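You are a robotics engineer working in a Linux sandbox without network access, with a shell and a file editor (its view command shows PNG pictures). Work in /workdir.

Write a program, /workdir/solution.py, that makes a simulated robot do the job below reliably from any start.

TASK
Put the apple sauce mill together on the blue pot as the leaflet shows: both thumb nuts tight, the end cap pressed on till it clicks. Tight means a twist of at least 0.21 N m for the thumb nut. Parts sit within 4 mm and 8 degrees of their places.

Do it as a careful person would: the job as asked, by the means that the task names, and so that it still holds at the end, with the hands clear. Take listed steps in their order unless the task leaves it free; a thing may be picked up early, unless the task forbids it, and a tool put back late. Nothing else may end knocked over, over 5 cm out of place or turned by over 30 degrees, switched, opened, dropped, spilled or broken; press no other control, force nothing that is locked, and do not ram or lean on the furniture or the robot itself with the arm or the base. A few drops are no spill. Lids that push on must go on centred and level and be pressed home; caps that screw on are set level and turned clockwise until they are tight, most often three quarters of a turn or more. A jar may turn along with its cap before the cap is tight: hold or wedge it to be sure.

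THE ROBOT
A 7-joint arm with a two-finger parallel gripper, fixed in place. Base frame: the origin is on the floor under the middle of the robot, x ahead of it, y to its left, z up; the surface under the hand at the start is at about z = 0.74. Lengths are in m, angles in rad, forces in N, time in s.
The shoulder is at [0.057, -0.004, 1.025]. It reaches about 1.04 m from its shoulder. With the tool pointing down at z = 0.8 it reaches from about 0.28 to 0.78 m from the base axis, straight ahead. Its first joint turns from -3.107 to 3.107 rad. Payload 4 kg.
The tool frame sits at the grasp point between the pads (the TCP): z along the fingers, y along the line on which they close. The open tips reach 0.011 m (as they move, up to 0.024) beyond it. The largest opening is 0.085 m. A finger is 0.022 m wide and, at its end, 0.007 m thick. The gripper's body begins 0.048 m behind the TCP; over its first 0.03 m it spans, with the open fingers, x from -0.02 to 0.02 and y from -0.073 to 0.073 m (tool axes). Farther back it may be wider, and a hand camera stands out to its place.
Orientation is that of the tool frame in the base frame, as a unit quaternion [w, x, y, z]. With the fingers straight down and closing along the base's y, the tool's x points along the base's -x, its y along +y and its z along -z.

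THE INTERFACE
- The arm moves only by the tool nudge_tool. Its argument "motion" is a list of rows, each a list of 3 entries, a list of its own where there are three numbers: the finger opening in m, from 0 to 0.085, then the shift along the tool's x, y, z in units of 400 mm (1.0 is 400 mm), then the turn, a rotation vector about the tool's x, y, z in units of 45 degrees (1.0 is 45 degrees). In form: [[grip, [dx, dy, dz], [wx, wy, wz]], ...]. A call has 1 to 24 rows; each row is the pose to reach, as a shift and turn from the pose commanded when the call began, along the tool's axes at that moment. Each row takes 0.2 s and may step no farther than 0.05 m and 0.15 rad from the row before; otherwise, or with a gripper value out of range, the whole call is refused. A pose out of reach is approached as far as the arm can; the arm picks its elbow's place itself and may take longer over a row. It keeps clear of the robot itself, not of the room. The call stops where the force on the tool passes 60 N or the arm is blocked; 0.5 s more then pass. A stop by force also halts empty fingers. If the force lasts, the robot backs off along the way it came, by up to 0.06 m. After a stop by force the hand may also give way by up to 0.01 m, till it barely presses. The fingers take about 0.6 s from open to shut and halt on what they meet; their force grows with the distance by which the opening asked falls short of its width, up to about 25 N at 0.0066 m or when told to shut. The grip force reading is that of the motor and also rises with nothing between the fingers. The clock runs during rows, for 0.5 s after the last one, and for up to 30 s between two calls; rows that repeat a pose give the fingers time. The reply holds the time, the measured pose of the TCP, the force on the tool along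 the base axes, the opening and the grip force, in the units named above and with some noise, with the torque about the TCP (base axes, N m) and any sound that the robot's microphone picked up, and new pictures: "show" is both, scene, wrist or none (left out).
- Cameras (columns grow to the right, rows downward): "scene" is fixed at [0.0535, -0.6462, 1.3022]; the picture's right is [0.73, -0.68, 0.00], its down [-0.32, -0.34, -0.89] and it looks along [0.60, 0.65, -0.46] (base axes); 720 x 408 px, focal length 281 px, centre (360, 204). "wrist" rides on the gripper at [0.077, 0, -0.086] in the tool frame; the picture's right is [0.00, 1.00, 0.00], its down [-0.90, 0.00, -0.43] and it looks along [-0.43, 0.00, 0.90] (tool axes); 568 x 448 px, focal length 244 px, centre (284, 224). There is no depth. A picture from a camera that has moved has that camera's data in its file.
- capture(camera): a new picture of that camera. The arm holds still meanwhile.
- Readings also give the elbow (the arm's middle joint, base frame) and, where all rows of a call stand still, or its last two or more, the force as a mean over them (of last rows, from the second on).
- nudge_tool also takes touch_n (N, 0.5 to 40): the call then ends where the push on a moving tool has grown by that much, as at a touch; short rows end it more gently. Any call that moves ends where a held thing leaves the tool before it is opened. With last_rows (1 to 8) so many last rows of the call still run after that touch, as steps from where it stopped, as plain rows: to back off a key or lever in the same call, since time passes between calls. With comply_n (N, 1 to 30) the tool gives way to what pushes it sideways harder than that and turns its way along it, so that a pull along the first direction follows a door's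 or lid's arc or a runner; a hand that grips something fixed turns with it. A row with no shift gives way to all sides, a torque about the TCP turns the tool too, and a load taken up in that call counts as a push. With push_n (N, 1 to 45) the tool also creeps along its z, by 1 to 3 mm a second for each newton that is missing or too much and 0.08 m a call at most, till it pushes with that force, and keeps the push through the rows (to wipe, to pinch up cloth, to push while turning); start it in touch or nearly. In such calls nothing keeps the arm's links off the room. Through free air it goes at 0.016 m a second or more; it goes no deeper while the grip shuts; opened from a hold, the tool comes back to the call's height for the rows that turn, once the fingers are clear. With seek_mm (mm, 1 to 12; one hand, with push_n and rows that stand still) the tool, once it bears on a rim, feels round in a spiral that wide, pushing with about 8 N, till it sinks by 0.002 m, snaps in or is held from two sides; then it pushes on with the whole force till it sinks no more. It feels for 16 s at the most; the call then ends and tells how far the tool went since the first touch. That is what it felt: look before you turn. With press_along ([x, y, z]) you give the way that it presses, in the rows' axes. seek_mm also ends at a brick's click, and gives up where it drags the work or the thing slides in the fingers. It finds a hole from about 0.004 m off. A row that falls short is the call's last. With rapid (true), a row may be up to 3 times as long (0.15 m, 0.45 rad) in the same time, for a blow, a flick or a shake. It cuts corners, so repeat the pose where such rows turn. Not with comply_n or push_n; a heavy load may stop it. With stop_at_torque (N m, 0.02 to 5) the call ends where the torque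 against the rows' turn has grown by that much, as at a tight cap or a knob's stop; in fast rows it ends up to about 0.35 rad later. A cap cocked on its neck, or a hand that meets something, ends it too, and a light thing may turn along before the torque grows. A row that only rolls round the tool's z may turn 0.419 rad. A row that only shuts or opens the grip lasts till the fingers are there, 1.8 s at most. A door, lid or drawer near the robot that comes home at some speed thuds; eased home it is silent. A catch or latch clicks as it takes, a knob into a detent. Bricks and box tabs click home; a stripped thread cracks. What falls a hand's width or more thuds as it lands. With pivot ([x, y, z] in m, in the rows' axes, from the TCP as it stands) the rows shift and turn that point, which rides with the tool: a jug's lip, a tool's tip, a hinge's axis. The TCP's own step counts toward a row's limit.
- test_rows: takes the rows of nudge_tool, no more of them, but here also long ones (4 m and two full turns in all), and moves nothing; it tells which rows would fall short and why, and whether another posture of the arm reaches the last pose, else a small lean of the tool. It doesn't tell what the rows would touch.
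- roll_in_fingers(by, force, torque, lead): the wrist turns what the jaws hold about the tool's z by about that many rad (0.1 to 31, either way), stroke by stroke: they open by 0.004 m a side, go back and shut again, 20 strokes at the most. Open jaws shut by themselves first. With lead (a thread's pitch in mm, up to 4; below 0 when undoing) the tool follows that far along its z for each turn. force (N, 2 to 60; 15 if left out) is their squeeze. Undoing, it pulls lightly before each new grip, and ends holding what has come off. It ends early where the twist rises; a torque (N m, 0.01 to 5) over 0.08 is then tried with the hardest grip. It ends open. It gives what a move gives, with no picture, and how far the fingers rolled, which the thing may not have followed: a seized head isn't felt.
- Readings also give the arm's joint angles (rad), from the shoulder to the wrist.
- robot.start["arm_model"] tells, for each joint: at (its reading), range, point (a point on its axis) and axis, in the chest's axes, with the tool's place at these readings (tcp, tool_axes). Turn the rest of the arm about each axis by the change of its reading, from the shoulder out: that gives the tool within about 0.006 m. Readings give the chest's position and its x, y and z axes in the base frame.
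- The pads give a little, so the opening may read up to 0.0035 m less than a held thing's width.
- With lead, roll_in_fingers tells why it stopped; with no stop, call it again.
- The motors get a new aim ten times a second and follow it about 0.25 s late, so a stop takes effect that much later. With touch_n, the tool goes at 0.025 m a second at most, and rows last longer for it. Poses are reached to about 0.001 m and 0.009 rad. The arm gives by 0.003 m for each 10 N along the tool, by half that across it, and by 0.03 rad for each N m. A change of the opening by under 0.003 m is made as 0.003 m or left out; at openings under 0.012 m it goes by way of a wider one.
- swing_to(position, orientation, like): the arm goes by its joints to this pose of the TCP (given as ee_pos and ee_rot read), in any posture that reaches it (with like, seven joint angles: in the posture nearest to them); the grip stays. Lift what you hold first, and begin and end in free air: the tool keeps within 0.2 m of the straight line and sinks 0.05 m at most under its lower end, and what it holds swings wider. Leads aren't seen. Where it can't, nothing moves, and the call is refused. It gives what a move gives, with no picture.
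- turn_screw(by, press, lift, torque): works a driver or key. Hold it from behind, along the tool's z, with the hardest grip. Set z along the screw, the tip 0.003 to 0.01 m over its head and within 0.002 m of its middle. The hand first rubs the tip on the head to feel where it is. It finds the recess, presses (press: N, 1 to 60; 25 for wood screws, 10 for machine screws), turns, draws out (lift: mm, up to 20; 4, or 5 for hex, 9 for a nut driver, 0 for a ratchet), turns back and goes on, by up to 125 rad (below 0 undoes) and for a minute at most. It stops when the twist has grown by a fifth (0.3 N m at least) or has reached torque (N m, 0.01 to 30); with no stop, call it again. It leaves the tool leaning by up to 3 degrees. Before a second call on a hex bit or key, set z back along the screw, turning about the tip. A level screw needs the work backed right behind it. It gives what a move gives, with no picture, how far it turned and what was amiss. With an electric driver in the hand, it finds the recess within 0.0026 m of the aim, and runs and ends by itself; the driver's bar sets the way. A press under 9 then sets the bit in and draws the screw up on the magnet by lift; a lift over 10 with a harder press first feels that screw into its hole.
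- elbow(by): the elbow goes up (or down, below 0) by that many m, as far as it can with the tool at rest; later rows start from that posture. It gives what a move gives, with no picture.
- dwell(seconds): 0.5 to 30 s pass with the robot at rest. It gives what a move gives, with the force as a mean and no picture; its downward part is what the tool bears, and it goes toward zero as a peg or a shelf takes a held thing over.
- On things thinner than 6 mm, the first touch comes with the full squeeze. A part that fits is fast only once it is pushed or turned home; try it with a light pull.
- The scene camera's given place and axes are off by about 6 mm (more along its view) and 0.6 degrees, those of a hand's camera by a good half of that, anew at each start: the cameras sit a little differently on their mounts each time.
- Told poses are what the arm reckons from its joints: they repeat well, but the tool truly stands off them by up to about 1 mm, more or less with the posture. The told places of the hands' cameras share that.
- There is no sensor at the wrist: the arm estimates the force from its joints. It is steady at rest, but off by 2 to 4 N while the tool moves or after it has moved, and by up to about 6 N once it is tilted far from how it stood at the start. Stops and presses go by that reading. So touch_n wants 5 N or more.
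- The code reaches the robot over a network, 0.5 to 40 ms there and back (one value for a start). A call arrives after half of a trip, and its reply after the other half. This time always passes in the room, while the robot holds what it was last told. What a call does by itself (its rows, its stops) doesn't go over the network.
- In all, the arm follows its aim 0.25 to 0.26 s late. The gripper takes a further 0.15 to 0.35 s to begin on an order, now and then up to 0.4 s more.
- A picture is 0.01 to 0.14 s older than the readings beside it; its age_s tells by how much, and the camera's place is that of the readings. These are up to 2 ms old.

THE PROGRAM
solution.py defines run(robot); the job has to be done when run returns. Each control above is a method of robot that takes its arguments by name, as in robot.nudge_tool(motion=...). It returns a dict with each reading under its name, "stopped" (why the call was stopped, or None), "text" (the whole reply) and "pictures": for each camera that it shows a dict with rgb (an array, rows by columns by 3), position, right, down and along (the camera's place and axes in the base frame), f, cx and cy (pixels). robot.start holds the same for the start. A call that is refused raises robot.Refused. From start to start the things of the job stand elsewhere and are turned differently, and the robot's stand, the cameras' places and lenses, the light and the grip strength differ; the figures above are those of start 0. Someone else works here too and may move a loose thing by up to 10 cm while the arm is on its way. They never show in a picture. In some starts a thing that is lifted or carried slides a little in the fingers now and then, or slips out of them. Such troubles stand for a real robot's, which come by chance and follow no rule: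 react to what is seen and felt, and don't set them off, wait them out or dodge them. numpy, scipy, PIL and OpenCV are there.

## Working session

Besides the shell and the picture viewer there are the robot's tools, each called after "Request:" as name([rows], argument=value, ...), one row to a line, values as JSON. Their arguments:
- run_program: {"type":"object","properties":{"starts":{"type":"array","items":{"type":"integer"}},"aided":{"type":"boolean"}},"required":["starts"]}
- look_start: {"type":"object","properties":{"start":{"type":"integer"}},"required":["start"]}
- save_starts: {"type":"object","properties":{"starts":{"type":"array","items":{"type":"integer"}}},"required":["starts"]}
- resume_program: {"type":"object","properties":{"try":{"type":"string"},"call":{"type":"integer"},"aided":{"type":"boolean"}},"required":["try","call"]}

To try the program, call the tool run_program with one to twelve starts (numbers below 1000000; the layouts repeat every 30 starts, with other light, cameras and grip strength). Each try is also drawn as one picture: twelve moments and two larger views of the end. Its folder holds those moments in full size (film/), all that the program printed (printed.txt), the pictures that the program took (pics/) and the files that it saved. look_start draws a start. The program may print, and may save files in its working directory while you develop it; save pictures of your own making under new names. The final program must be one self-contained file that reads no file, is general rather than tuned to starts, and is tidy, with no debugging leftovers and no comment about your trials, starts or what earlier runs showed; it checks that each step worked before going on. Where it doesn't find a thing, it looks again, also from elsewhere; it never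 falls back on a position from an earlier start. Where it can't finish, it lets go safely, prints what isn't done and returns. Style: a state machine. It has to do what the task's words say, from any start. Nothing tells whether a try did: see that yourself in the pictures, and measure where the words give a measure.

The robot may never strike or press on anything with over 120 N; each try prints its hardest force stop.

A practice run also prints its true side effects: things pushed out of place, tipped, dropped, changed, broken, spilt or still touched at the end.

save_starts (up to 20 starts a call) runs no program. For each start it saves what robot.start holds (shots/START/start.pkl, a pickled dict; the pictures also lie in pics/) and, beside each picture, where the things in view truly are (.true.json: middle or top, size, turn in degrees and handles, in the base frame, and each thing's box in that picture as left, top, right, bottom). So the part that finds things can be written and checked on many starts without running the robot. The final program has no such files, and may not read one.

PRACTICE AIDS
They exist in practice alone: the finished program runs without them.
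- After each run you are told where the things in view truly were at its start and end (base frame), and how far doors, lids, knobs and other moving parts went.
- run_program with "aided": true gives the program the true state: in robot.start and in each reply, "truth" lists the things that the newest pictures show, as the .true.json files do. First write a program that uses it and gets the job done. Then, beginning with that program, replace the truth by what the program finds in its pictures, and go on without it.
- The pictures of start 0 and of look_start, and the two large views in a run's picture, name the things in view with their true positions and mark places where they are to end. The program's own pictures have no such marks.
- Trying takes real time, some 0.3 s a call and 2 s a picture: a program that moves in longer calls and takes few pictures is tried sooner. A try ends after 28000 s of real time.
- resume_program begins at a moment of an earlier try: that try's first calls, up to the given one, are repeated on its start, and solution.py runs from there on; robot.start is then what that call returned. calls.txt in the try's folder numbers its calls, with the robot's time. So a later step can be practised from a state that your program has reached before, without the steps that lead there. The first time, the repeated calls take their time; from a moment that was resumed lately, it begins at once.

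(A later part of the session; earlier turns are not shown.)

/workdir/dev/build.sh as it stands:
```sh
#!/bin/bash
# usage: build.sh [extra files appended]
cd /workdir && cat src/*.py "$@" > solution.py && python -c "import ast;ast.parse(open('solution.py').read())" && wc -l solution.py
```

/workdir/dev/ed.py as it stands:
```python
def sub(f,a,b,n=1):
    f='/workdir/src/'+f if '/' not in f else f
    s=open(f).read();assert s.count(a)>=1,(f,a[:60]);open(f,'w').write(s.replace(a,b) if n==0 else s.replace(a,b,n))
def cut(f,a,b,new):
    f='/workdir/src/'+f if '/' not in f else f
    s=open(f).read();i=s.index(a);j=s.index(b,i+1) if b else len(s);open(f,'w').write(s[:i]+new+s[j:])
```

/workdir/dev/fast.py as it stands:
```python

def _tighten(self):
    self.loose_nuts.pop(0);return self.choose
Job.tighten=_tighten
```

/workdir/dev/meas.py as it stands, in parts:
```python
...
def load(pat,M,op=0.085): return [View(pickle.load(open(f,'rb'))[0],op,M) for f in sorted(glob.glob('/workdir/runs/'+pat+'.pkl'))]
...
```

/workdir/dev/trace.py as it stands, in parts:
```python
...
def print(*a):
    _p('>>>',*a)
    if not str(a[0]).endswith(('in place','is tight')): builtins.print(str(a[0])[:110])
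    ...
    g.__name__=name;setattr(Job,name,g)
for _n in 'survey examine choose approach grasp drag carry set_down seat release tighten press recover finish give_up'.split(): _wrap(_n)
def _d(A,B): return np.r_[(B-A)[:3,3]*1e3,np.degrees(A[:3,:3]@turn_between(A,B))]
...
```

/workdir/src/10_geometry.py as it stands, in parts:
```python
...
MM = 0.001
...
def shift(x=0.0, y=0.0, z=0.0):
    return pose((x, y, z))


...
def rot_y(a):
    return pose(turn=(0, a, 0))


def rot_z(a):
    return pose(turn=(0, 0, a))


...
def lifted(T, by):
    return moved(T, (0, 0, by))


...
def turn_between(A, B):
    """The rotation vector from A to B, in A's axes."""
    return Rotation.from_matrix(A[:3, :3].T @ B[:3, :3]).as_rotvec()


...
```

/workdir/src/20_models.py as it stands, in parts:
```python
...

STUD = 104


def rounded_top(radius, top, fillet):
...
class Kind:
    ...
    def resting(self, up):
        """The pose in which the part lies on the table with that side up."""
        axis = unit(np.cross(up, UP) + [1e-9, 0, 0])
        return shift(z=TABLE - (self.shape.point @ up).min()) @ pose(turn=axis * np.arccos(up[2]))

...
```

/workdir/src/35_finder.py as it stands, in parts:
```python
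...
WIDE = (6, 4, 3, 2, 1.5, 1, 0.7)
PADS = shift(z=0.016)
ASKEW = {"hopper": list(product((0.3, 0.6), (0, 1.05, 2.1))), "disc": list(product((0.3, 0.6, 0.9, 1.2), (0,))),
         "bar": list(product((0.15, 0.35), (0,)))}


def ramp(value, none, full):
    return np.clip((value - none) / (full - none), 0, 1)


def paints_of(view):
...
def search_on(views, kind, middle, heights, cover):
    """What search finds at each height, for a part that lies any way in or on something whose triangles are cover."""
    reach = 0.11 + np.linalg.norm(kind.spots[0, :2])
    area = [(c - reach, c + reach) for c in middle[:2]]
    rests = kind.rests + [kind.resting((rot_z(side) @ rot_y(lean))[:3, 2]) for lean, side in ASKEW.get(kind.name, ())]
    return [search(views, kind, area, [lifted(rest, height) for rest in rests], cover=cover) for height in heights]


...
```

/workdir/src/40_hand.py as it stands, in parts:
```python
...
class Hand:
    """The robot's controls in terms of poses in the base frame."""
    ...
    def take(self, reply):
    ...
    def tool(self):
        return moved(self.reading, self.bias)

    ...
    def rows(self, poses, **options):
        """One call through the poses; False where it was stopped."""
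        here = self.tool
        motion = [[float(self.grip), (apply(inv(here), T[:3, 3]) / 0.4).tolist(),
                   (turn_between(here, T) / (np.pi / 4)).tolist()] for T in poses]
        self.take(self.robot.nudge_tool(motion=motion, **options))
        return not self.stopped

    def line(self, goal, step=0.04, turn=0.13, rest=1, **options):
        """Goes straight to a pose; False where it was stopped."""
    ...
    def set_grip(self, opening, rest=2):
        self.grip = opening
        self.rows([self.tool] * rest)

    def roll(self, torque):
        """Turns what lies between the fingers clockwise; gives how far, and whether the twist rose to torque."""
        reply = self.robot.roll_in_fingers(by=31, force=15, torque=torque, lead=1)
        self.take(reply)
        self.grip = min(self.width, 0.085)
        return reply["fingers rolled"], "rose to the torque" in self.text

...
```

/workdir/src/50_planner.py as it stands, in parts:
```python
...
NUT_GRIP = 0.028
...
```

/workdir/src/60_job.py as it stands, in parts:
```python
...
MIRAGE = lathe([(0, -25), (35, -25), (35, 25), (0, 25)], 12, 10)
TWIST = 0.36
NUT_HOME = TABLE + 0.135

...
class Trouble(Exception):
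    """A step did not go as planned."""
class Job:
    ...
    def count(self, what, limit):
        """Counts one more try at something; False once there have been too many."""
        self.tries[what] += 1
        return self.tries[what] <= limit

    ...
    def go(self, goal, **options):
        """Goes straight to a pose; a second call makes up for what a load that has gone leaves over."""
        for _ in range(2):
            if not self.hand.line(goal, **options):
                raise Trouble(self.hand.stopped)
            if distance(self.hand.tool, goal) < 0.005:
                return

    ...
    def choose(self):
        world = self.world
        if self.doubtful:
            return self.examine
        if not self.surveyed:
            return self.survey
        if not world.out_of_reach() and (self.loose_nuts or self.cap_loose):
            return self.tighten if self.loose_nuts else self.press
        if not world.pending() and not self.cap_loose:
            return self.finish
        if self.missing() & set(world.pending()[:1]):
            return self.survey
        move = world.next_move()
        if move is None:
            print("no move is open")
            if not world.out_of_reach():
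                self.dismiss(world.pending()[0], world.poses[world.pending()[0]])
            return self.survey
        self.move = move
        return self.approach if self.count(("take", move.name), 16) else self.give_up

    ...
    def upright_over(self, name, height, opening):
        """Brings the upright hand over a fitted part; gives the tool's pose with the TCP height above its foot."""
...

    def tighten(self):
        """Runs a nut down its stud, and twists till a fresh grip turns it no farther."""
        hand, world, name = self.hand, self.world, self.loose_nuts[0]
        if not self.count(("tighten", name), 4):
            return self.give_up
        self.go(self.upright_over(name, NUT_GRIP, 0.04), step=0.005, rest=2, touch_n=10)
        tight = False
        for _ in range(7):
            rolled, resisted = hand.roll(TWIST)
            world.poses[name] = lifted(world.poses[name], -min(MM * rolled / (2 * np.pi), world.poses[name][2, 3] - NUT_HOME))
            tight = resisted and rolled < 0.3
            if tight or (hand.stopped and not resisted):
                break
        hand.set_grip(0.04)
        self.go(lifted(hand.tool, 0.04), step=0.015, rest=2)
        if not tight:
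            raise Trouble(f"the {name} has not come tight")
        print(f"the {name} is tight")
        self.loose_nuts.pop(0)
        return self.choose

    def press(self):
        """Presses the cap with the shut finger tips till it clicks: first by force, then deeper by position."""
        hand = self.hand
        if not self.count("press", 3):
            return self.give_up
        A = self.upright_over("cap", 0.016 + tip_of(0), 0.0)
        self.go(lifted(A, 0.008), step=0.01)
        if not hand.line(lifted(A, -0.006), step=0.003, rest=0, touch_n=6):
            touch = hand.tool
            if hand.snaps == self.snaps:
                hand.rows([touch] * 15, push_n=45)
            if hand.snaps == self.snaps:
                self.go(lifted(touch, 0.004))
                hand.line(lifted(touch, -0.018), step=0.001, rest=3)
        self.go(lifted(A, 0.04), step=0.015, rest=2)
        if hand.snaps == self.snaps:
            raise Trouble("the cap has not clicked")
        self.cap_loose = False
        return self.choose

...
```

View /workdir/pics/b.png

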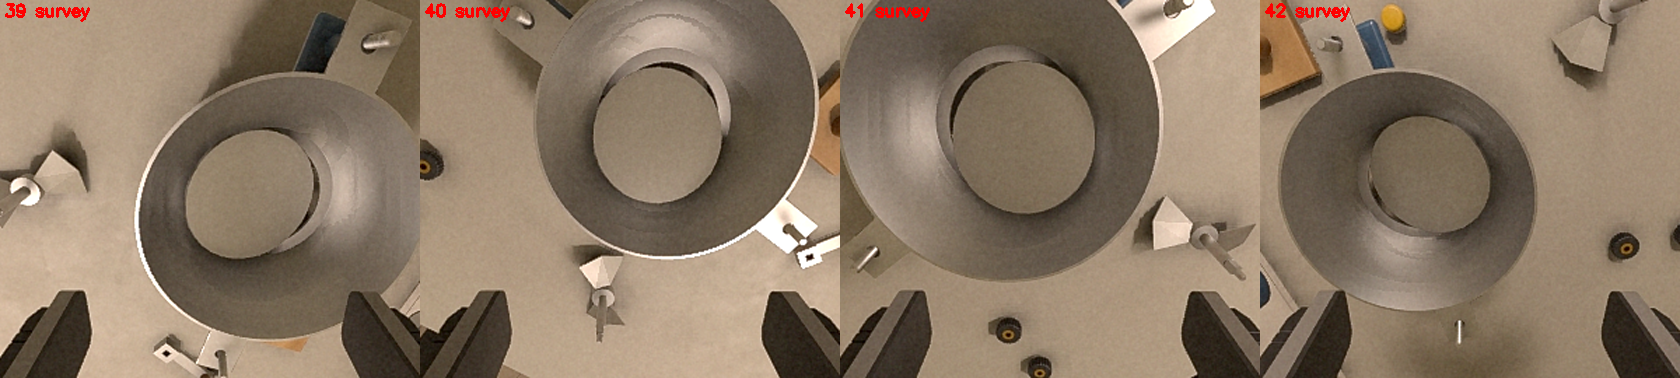

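View /workdir/pics/a.png

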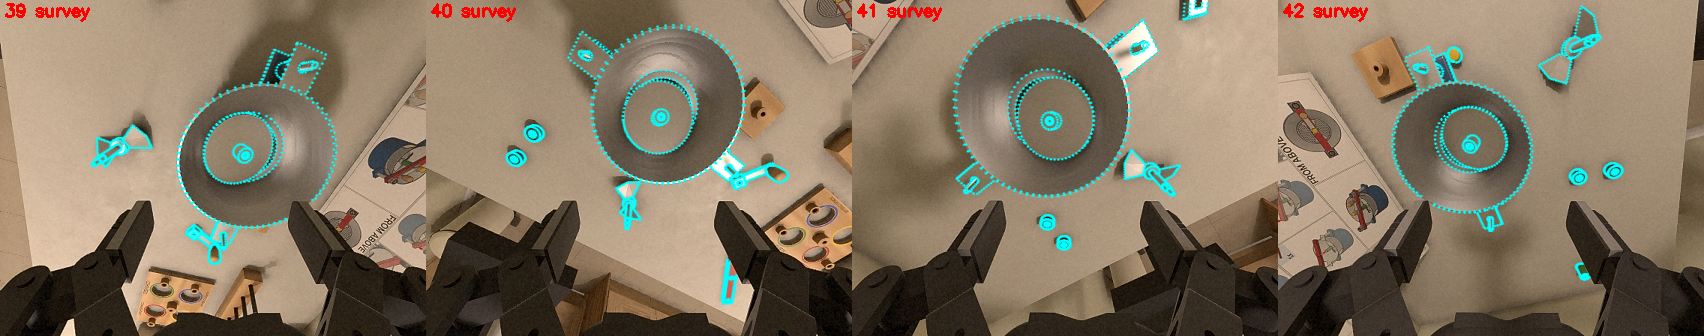

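```bash
cd /workdir; cat > /tmp/e3.py <<'EOF'
exec(open('/workdir/dev/ed.py').read())
cut('35_finder.py','ASKEW = ','\n\n\ndef ramp','')
sub('35_finder.py','PADS = shift(z=0.016)\n\n\n\n','PADS = shift(z=0.016)\n\n\n')
sub('35_finder.py','''    rests = kind.rests + [kind.resting((rot_z(side) @ rot_y(lean))[:3, 2]) for lean, side in ASKEW.get(kind.name, ())]
''','''    askew = product((0.3, 0.6), (0, 1.05, 2.1)) if kind.name == "hopper" else ()
    rests = kind.rests + [kind.resting((rot_z(side) @ rot_y(lean))[:3, 2]) for lean, side in askew]
''')
EOF
python /tmp/e3.py; sed -n 1,12p src/35_finder.py; grep -n roll runs/028_start61/calls.txt | head -3
cat > dev/ex9.py <<'EOF'

np.set_printoptions(precision=3,suppress=True,linewidth=200)
def run(robot):
    h=Hand(robot);h.grip=.041
    def tq(n=5):
        v=[robot.dwell(seconds=.5)['wrist_torque'][2] for _ in range(n)];return '%.3f+-%.3f'%(np.mean(v),np.std(v))
    def ang():
        o=robot.capture(camera='wrist');t=[x for x in o['truth'] if x['name']=='thumb nut' and x['middle'][2]>.85]
        return [{k:v for k,v in x.items() if k in('middle','turn','turn_deg','turned')} for x in t]
    o=robot.capture(camera='wrist');print([x for x in o['truth'] if x['name']=='thumb nut'][:1])
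    print('rest',tq(10),ang())
    A=h.tool
    for a in (.2,0,.2,0):
        h.line(A@rot_z(a),turn=.04);print('free',a,tq())
    def probe():
        A=h.tool;h.line(A@rot_z(-.1),turn=.04);h.line(A,turn=.04);print('base',tq());h.set_grip(0.);print('grip',tq(),h.width)
        for k in range(1,13):
            h.rows([h.tool@rot_z(.012 if k<9 else .05)]*2);print(k,'%.3f'%turn_between(A,h.tool)[2],tq(4),ang() if k%2==0 else '')
        h.set_grip(.041);print('open',tq(),ang())
    for T in (.2,.2,.28,.28,.28):
        r=robot.roll_in_fingers(by=31,force=15,torque=T,lead=1);h.take(r);h.grip=h.width;print(T,r['fingers rolled'],r['strokes'],r['stopped'],ang())
    probe()
    for T in (.28,.28,.32,.32):
        r=robot.roll_in_fingers(by=3,force=15,torque=T,lead=1);h.take(r);h.grip=h.width;print(T,r['fingers rolled'],r['strokes'],r['stopped'],ang())
EOF
dev/build.sh dev/ex9.py
```

```text
# ---------------------------------------------------------------- finding parts

WIDE = (6, 4, 3, 2, 1.5, 1, 0.7)
PADS = shift(z=0.016)


def ramp(value, none, full):
    return np.clip((value - none) / (full - none), 0, 1)


185:185 378.2 s roll_in_fingers
186:186 450.7 s roll_in_fingers
187:187 540.0 s roll_in_fingers
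2067 solution.py
```

Request:
resume_program(try="028_start61", call=186, aided=true)

```text
start 61: the program crashed; ended at 461 s after 12 calls; force stops 0; side effects: none; picture: runs/029_start61/film.png
truly, at the start (base frame, m): mill pot middle [0.695, 0.096, 0.813], turned -91.0 degrees; mill hopper middle [0.756, 0.415, 0.773], turned -87.0 degrees; sieve disc middle [0.447, 0.018, 0.75], turned 31.0 degrees; mill rotor middle [0.83, -0.054, 0.787], turned 72.0 degrees; spacer sleeve middle [0.509, 0.152, 0.755], turned -125.0 degrees; bridge bar middle [0.58, 0.1, 0.745], turned -90.0 degrees; mill crank middle [0.645, -0.196, 0.761], turned 80.0 degrees; thumb nut middle [0.403, 0.166, 0.749], turned 150.0 degrees; thumb nut middle [0.443, 0.353, 0.749], turned 110.0 degrees; end cap middle [0.629, -0.123, 0.748], turned 96.0 degrees
truly, at the end (base frame, m): mill pot middle [0.695, 0.096, 0.813], turned -91.0 degrees; mill hopper middle [0.695, 0.095, 0.832], turned -91.0 degrees; sieve disc middle [0.694, 0.096, 0.812], turned 44.0 degrees; mill rotor middle [0.694, 0.096, 0.854], turned 89.0 degrees; spacer sleeve middle [0.695, 0.096, 0.849], turned -135.0 degrees; bridge bar middle [0.695, 0.097, 0.87], turned -91.0 degrees; mill crank middle [0.645, -0.196, 0.761], turned 80.0 degrees; thumb nut middle [0.693, -0.008, 0.885], turned 134.0 degrees; thumb nut middle [0.443, 0.353, 0.749], turned 110.0 degrees; end cap middle [0.629, -0.123, 0.748], turned 96.0 degrees; rotor rest middle [0.756, -0.081, 0.756], turned -99.0 degrees; apple sauce mill leaflet middle [0.993, 0.108, 0.873], turned -89.0 degrees; topping spoon middle [0.825, -0.29, 0.809], turned -90.0 degrees; topping spoon middle [0.825, -0.34, 0.809], turned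 -90.0 degrees; topping spoon middle [0.825, -0.39, 0.809], turned -90.0 degrees; spoon block middle [0.825, -0.395, 0.755], turned -90.0 degrees
[{'name': 'thumb nut', 'centre': [0.693, -0.008, 0.885], 'size': [0.028, 0.028, 0.018], 'yaw': 134.0, 'tilt': 0, 'foot_top_z': [0.876, 0.894]}]
Traceback (most recent call last):
  File "solution.py", line 2054, in run
    print('rest',tq(10),ang())
                        ~~~^^
  File "solution.py", line 2051, in ang
    o=robot.capture(camera='wrist');t=[x for x in o['truth'] if x['name']=='thumb nut' and x['middle'][2]>.85]
                                                                                           ~^^^^^^^^^^
KeyError: 'middle'
```

```bash
cd /workdir; sed -i "s/x\['middle'\]\[2\]/x['centre'][2]/; s/return \[{k:v for k,v in x.items() if k in('middle','turn','turn_deg','turned')} for x in t\]/return [x['yaw'] for x in t]/" dev/ex9.py; dev/build.sh dev/ex9.py
```

```text
2067 solution.py
```

Request:
resume_program(try="028_start61", call=186, aided=true)

```text
start 61: the program ran to its end; ended at 845 s after 140 calls; force stops 0; side effects: none; picture: runs/030_start61/film.png
truly, at the start (base frame, m): mill pot middle [0.695, 0.096, 0.813], turned -91.0 degrees; mill hopper middle [0.756, 0.415, 0.773], turned -87.0 degrees; sieve disc middle [0.447, 0.018, 0.75], turned 31.0 degrees; mill rotor middle [0.83, -0.054, 0.787], turned 72.0 degrees; spacer sleeve middle [0.509, 0.152, 0.755], turned -125.0 degrees; bridge bar middle [0.58, 0.1, 0.745], turned -90.0 degrees; mill crank middle [0.645, -0.196, 0.761], turned 80.0 degrees; thumb nut middle [0.403, 0.166, 0.749], turned 150.0 degrees; thumb nut middle [0.443, 0.353, 0.749], turned 110.0 degrees; end cap middle [0.629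, -0.123, 0.748], turned 96.0 degrees
truly, at the end (base frame, m): mill pot middle [0.695, 0.096, 0.813], turned -92.0 degrees; mill hopper middle [0.695, 0.095, 0.832], turned -92.0 degrees; sieve disc middle [0.694, 0.096, 0.812], turned 43.0 degrees; mill rotor middle [0.694, 0.096, 0.854], turned 89.0 degrees; spacer sleeve middle [0.694, 0.096, 0.849], turned -135.0 degrees; bridge bar middle [0.695, 0.096, 0.87], turned -92.0 degrees; mill crank middle [0.645, -0.196, 0.761], turned 80.0 degrees; thumb nut middle [0.692, -0.008, 0.884], turned 91.0 degrees; thumb nut middle [0.443, 0.353, 0.749], turned 110.0 degrees; end cap middle [0.629, -0.123, 0.748], turned 96.0 degrees; rotor rest middle [0.756, -0.081, 0.756], turned -99.0 degrees; apple sauce mill leaflet middle [0.993, 0.108, 0.873], turned -89.0 degrees; topping spoon middle [0.825, -0.29, 0.809], turned -90.0 degrees; topping spoon middle [0.825, -0.34, 0.809], turned -90.0 degrees; topping spoon middle [0.825, -0.39, 0.809], turned -90.0 degrees; spoon block middle [0.825, -0.395, 0.755], turned -90.0 degrees
[{'name': 'thumb nut', 'centre': [0.693, -0.008, 0.885], 'size': [0.028, 0.028, 0.018], 'yaw': 134.0, 'tilt': 0, 'foot_top_z': [0.876, 0.894]}]
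rest 0.253+-0.005 [134.0]
free 0.2 0.330+-0.000
free 0 0.220+-0.000
free 0.2 0.072+-0.004
free 0 0.030+-0.000
0.2 6.615 5 the twist at the wrist rose to the torque asked for [108.0]
0.2 0.0 2 the twist at the wrist rose to the torque asked for [108.0]
0.28 2.827 4 the twist at the wrist rose to the torque asked for [99.0]
0.28 0.541 2 the twist at the wrist rose to the torque asked for [98.0]
0.28 6.685 5 the twist at the wrist rose to the torque asked for [96.0]
base 0.252+-0.004
grip 0.452+-0.032 0.0275
1 0.002 0.458+-0.011 
2 0.016 0.455+-0.061 [96.0]
3 0.032 0.378+-0.039 
4 0.040 0.415+-0.032 [95.0]
5 0.055 0.402+-0.038 
6 0.069 0.378+-0.081 [95.0]
7 0.077 0.438+-0.064 
8 0.093 0.430+-0.043 [95.0]
9 0.139 0.338+-0.090 
10 0.197 0.227+-0.055 [94.0]
11 0.244 0.245+-0.042 
12 0.289 0.215+-0.075 [94.0]
open 0.120+-0.000 [94.0]
0.28 0.035 2 the twist at the wrist rose to the torque asked for [94.0]
0.28 3.002 5 None [93.0]
0.32 2.409 6 the twist at the wrist rose to the torque asked for [92.0]
0.32 2.827 5 the twist at the wrist rose to the torque asked for [91.0]
```

```bash
cd /workdir; cat > dev/ex9.py <<'EOF'

np.set_printoptions(precision=3,suppress=True,linewidth=200)
def run(robot):
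    h=Hand(robot);h.grip=.041
    def tq(n=5): return np.array([robot.dwell(seconds=.5)['wrist_torque'][2] for _ in range(n)])
    def ang():
        o=robot.capture(camera='wrist');return [x['yaw'] for x in o['truth'] if x['name']=='thumb nut' and x['centre'][2]>.85]
    r=robot.roll_in_fingers(by=5.4,force=15,torque=.07,lead=1);h.take(r);h.grip=h.width;print(r['fingers rolled'],r['strokes'],r['stopped'],ang())
    A=h.tool
    for k in range(26):
        h.line(A);h.set_grip(0.);d=.2 if k<14 else .12
        r0=tq(1)
        h.line(A@rot_z(d),turn=.04,rest=0);a=tq(6);h.set_grip(.036);b=tq(1)[0]
        print(k,ang(),'twist %.3f'%(a.mean()-b),a-b,'off %.2f'%b,'grip %.2f'%r0[0])
EOF
dev/build.sh dev/ex9.py
```

```text
2057 solution.py
```

Request:
resume_program(try="028_start61", call=186, aided=true)

```text
start 61: the program ran to its end; ended at 844 s after 340 calls; force stops 0; side effects: none; picture: runs/031_start61/film.png
truly, at the start (base frame, m): mill pot middle [0.695, 0.096, 0.813], turned -91.0 degrees; mill hopper middle [0.756, 0.415, 0.773], turned -87.0 degrees; sieve disc middle [0.447, 0.018, 0.75], turned 31.0 degrees; mill rotor middle [0.83, -0.054, 0.787], turned 72.0 degrees; spacer sleeve middle [0.509, 0.152, 0.755], turned -125.0 degrees; bridge bar middle [0.58, 0.1, 0.745], turned -90.0 degrees; mill crank middle [0.645, -0.196, 0.761], turned 80.0 degrees; thumb nut middle [0.403, 0.166, 0.749], turned 150.0 degrees; thumb nut middle [0.443, 0.353, 0.749], turned 110.0 degrees; end cap middle [0.629, -0.123, 0.748], turned 96.0 degrees
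truly, at the end (base frame, m): mill pot middle [0.694, 0.096, 0.813], turned -91.0 degrees; mill hopper middle [0.695, 0.095, 0.832], turned -91.0 degrees; sieve disc middle [0.694, 0.096, 0.812], turned 44.0 degrees; mill rotor middle [0.694, 0.096, 0.854], turned 89.0 degrees; spacer sleeve middle [0.694, 0.096, 0.849], turned -135.0 degrees; bridge bar middle [0.694, 0.096, 0.87], turned -91.0 degrees; mill crank middle [0.645, -0.196, 0.761], turned 80.0 degrees; thumb nut middle [0.692, -0.008, 0.884], turned 98.0 degrees; thumb nut middle [0.443, 0.353, 0.749], turned 110.0 degrees; end cap middle [0.629, -0.123, 0.748], turned 96.0 degrees; rotor rest middle [0.756, -0.081, 0.756], turned -99.0 degrees; apple sauce mill leaflet middle [0.993, 0.108, 0.873], turned -89.0 degrees; topping spoon middle [0.825, -0.29, 0.809], turned -90.0 degrees; topping spoon middle [0.825, -0.34, 0.809], turned -90.0 degrees; topping spoon middle [0.825, -0.39, 0.809], turned -90.0 degrees; spoon block middle [0.825, -0.395, 0.755], turned -90.0 degrees
5.393 3 None [-174.0]
0 [174.0] twist -0.018 [-0.02 -0.01 -0.02 -0.02 -0.02 -0.02] off 0.13 grip 0.00
1 [163.0] twist 0.013 [0.   0.01 0.01 0.02 0.02 0.02] off 0.10 grip -0.07
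2 [152.0] twist -0.025 [-0.01 -0.02 -0.03 -0.03 -0.03 -0.03] off 0.16 grip 0.17
3 [140.0] twist 0.003 [ 0.02  0.01  0.    0.   -0.02  0.01] off 0.13 grip 0.11
4 [128.0] twist 0.063 [0.1  0.09 0.08 0.04 0.02 0.05] off 0.05 grip 0.08
5 [122.0] twist -0.002 [ 0.05  0.02 -0.01 -0.02 -0.02 -0.03] off 0.23 grip -0.02
6 [118.0] twist 0.080 [0.15 0.09 0.08 0.03 0.06 0.07] off 0.22 grip 0.12
7 [113.0] twist 0.013 [ 0.03  0.01  0.07 -0.01 -0.01 -0.01] off 0.14 grip 0.11
8 [109.0] twist 0.072 [0.12 0.07 0.11 0.04 0.05 0.04] off 0.24 grip 0.11
9 [106.0] twist 0.080 [0.14 0.07 0.03 0.12 0.08 0.04] off 0.03 grip 0.15
10 [102.0] twist 0.157 [0.21 0.16 0.14 0.15 0.12 0.16] off 0.03 grip 0.06
11 [101.0] twist 0.118 [0.13 0.15 0.12 0.12 0.07 0.12] off 0.24 grip 0.34
12 [101.0] twist 0.118 [0.22 0.16 0.04 0.08 0.11 0.1 ] off 0.30 grip 0.04
13 [100.0] twist 0.185 [0.24 0.2  0.17 0.2  0.15 0.15] off 0.09 grip 0.18
14 [100.0] twist 0.190 [0.22 0.21 0.21 0.15 0.17 0.18] off 0.08 grip 0.14
15 [100.0] twist 0.193 [0.21 0.26 0.17 0.23 0.18 0.11] off 0.08 grip -0.02
16 [99.0] twist 0.130 [0.2  0.1  0.15 0.16 0.03 0.14] off 0.16 grip 0.20
17 [99.0] twist 0.105 [0.15 0.13 0.09 0.1  0.12 0.04] off 0.03 grip 0.08
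18 [99.0] twist 0.130 [0.26 0.11 0.12 0.13 0.06 0.1 ] off 0.08 grip 0.23
19 [99.0] twist 0.073 [0.08 0.12 0.07 0.08 0.03 0.06] off 0.14 grip 0.09
20 [98.0] twist 0.255 [0.28 0.29 0.28 0.25 0.21 0.22] off 0.10 grip 0.24
21 [98.0] twist 0.057 [ 0.09  0.11  0.05  0.04  0.06 -0.01] off 0.12 grip 0.18
22 [98.0] twist 0.068 [0.11 0.06 0.12 0.04 0.03 0.05] off 0.24 grip 0.03
23 [98.0] twist 0.077 [0.13 0.09 0.07 0.07 0.08 0.02] off 0.16 grip 0.09
24 [98.0] twist 0.005 [ 0.09  0.03 -0.02  0.02 -0.07 -0.02] off 0.26 grip 0.25
25 [98.0] twist 0.072 [0.11 0.1  0.08 0.07 0.05 0.02] off -0.02 grip 0.00
```

```bash
cd /workdir
cat > /tmp/e4.py <<'EOF'
exec(open('/workdir/dev/ed.py').read())
cut('60_job.py','    def tighten(self):','    def press(self):','''    def run_down(self):
        """Turns a nut down its stud till it resists at the bar."""
        hand, world, name = self.hand, self.world, self.loose_nuts[0]
        if not self.count(("run down", name), 4):
            return self.give_up
        self.go(self.upright_over(name, NUT_GRIP, 0.04), step=0.005, rest=2, touch_n=10)
        for _ in range(5):
            rolled, resisted = hand.roll(31, PROOF_TWIST)
            to_go = max(world.poses[name][2, 3] - PITCH * rolled / (2 * np.pi) - NUT_HOME, 0)
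            world.poses[name] = lifted(world.poses[name], NUT_HOME + to_go - world.poses[name][2, 3])
            if resisted and to_go < 0.0025:
                return self.tighten
            if hand.stopped and not resisted:
                break
        raise Trouble(f"the {name} does not run down its stud")

    def tighten(self):
        """Twists the nut hard, then proves with a fresh grip that more than the twist asked for turns it no farther."""
        hand, name = self.hand, self.loose_nuts[0]
        for _ in range(5):
            hand.roll(2.5, HARD_TWIST)
            rolled, resisted = hand.roll(1, PROOF_TWIST)
            if resisted and rolled < 0.2:
                print(f"the {name} is tight")
                self.loose_nuts.pop(0)
                hand.set_grip(0.04)
                self.go(lifted(hand.tool, 0.04), step=0.015, rest=2)
                return self.choose
        raise Trouble(f"the {name} has not come tight")

''')
sub('60_job.py','return self.tighten if self.loose_nuts','return self.run_down if self.loose_nuts')
sub('60_job.py','TWIST = 0.36\n','PROOF_TWIST, HARD_TWIST = 0.24, 0.36\n')
sub('40_hand.py','def roll(self, torque):','def roll(self, by, torque):')
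sub('40_hand.py','by=31, force=15, torque=torque, lead=1)','by=by, force=15, torque=torque, lead=PITCH / MM)')
sub('20_models.py','STUD = 104\n','STUD = 104\nPITCH = 1 * MM\n')
sub('/workdir/dev/trace.py','release tighten','release run_down tighten')
sub('/workdir/dev/fast.py','Job.tighten=','Job.run_down=')
EOF
python /tmp/e4.py; dev/log.sh 028_start63 220 | grep -B8 -A6 "approach:" | cut -c1-220; dev/log.sh 028_start68 220 | grep -B14 -A24 "approach:" | cut -c1-200
```

```text
[268 #135] TXT stopped in row 7: TOUCH | z877.4 F [-1.3 0.1 1.9] w10.0
[268 #135] lowered [0.3 -0. -0.4] stop
[271 #138] seated rotor v 40 [0.3 0. -0.3] rel [-0.5 -0.5] share 0.69
[271 #138] >>> the rotor is in place
[271 #138] MOVE fit sleeve pitch 0 cost 0.0 lean 0>0 from [606.3 324.6 740. ] to [698.7 47.6 834. ]
[271 #138] APPROACH sleeve
[278 #142] conf sleeve v 41 [0.4 0.3 0. 0. 0. 0. ] sure 0.60
[280 #144] conf sleeve v 42 [2. -0.1 0. 0. 0. 0. ] sure 0.00
[280 #144] >>> approach: the sleeve is not where it was
[280 #144] RECOVER 
[284 #146] SURVEY 
[308 #165] search hopper 0.57 [698.5 48.6 798.2] lean 0 yaw 89
[308 #165] mill v 48 [-0.3 0.1 -0. ] share 0.62
[308 #165] mill v 48 [-0.5 -0.4 0.2] share 0.62
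[308 #165] conf bar v 48 [0.1 -0.1 0. 0. 0. 0. ] sure 0.77
--
[1269 #387] search crank 0.23 [750.3 -95.5 751.1] lean 90 yaw -136
[1269 #387] search crank 0.15 [683.7 -162.2 755.5] lean 156 yaw -26
[1269 #387] search crank 0.43 [703.5 -139.9 739.9] lean 1 yaw -52
[1269 #387] MOVE fit crank pitch 0 cost 2.3 lean 0>0 from [703.7 -140.3 740. ] to [697.7 48.7 879. ]
[1269 #387] APPROACH crank
[1284 #393] conf crank v 109 [0. 0.1 0. 0. 0. 0. ] sure 0.51
[1286 #395] conf crank v 110 [0.4 0.2 0. 0. 0. -0.3] sure 0.43
[1288 #396] TXT stopped in row 11: TOUCH | z777.6 F [-0.3 0.2 1.5] w38.4
[1288 #396] >>> approach: stopped in row 11: TOUCH
[1288 #396] RECOVER 
[1292 #398] SURVEY 
[1317 #417] search hopper 0.48 [697.7 48.5 798.4] lean 0 yaw 89
[1317 #417] mill v 116 [-0.1 -0. 0. ] share 0.61
[1317 #417] mill v 116 [-0.3 -0.4 -0. ] share 0.61
[1317 #417] conf cap v 116 [-0.5 -0. 0. 0. 0. 0. ] sure 0.67
[263 #158] lowered [0.4 0.5 -0.4] stop
[266 #161] seated nut v 47 [0. 0.8 0. ] rel [104.8 -0.3] share 0.65
[266 #161] >>> the first nut is in place
[266 #161] TIGHTEN 
[269 #164] mill v 48 [-0. -0.5 0. ] share 0.65
[335 #166] TXT fingers rolled: 15.708 / strokes: 6 | z906.8 F [0.4 -0.5 1.2] w41.6
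[407 #167] TXT fingers rolled: 15.708 / strokes: 6 | z905.6 F [-0.2 -0.5 1.5] w41.3
[476 #168] TXT fingers rolled: 10.612 / strokes: 6 | z904.3 F [0.9 0. 1.2] w41.3
[488 #169] TXT fingers rolled: 0.035 / strokes: 2 / stopped: the twist at the wrist rose to the torque asked for | z904.5 F [0.3 -0.4 0.6] w41.6
[490 #171] >>> the first nut is tight
[490 #171] MOVE fit second nut pitch 0 cost 0.3 lean 0>0 from [479. 299.7 740. ] to [664.6 4.9 881. ]
[490 #171] APPROACH second nut
[496 #174] conf nut v 49 [-0.2 0. 0. 0. 0. 0. ] sure 0.55
[498 #176] conf nut v 50 [0.1 -1.1 0. 0. 0. 0. ] sure 0.00
[498 #176] >>> approach: the second nut is not where it was
[498 #176] RECOVER 
[501 #178] SURVEY 
[525 #197] search hopper 0.50 [634.5 105.7 798.4] lean 1 yaw -74
[525 #197] mill v 56 [0.3 0.9 -0.2] share 0.58
[525 #197] mill v 56 [0.3 -0.4 0.3] share 0.58
[525 #197] conf cap v 56 [-0.4 0.5 0. 0. 0. 0. ] sure 0.63
[525 #197] conf crank v 56 [0.2 -0.2 0. 0. 0. -0.3] sure 0.54
[525 #197] search nut 0.65 [414.9 337. 740. ] lean 0 yaw 0
[525 #197] found {'pot': [635, 105, 740], 'cap': [591, -155, 740], 'crank': [404, -293, 740], 'second nut': [415, 337, 740]} cpu 6
[525 #197] EXAMINE 
[549 #206] conf nut v 59 [0.2 0.3 0. 0. 0. 0. ] sure 0.64
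[549 #206] search nut 0.64 [415.1 337.2 740. ] lean 0 yaw 0
[549 #206] search nut 0.29 [418.1 334.4 753.4] lean 90 yaw -141
[549 #206] search nut 0.40 [414.8 338.2 757.8] lean 180 yaw 0
[549 #206] search nut 0.29 [408. 333.8 744.9] lean 41 yaw 25
[549 #206] search nut 0.52 [414.9 336.6 761.8] lean 178 yaw -9
[549 #206] MOVE fit second nut pitch 0 cost 0.4 lean 0>0 from [415.1 337.2 740. ] to [664.5 5.6 881. ]
[549 #206] APPROACH second nut
[558 #210] conf nut v 60 [0. -0.3 0. 0. 0. 0. ] sure 0.56
[560 #212] conf nut v 61 [0.5 0.4 0. 0. 0. 0. ] sure 0.52
[566 #216] held v 62 [-0.3 0.1 0.6 0. 1.2 -0. ] share 0.63 w27.6
[571 #220] held v 63 [-0.3 0.1 0.6 0. 1.4 -0. ] share 0.64 w27.6
[571 #220] mill v 63 [-0.5 0.6 -0. ] share 0.64
[573 #222] held v 64 [-0.2 0.1 0.6 0.1 1.5 -0. ] share 0.61 w27.6
```

```bash
cd /workdir; python - <<'EOF'
import json,glob
for s in (1,3,7,9):
    for f in sorted(glob.glob(f'shots/{s}/pics/*scene*.true.json')):
        d=json.load(open(f));d=d if isinstance(d,list) else d.get('things',d)
        print(s,[(t['name'],t.get('centre'),t.get('yaw')) for t in d if t['name'] in('rotor rest','apple sauce mill leaflet')])
EOF
dev/build.sh dev/trace.py
```

```text
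1 []
3 []
7 []
9 [('rotor rest', [0.642, -0.398, 0.756], -84.0)]
2141 solution.py
```

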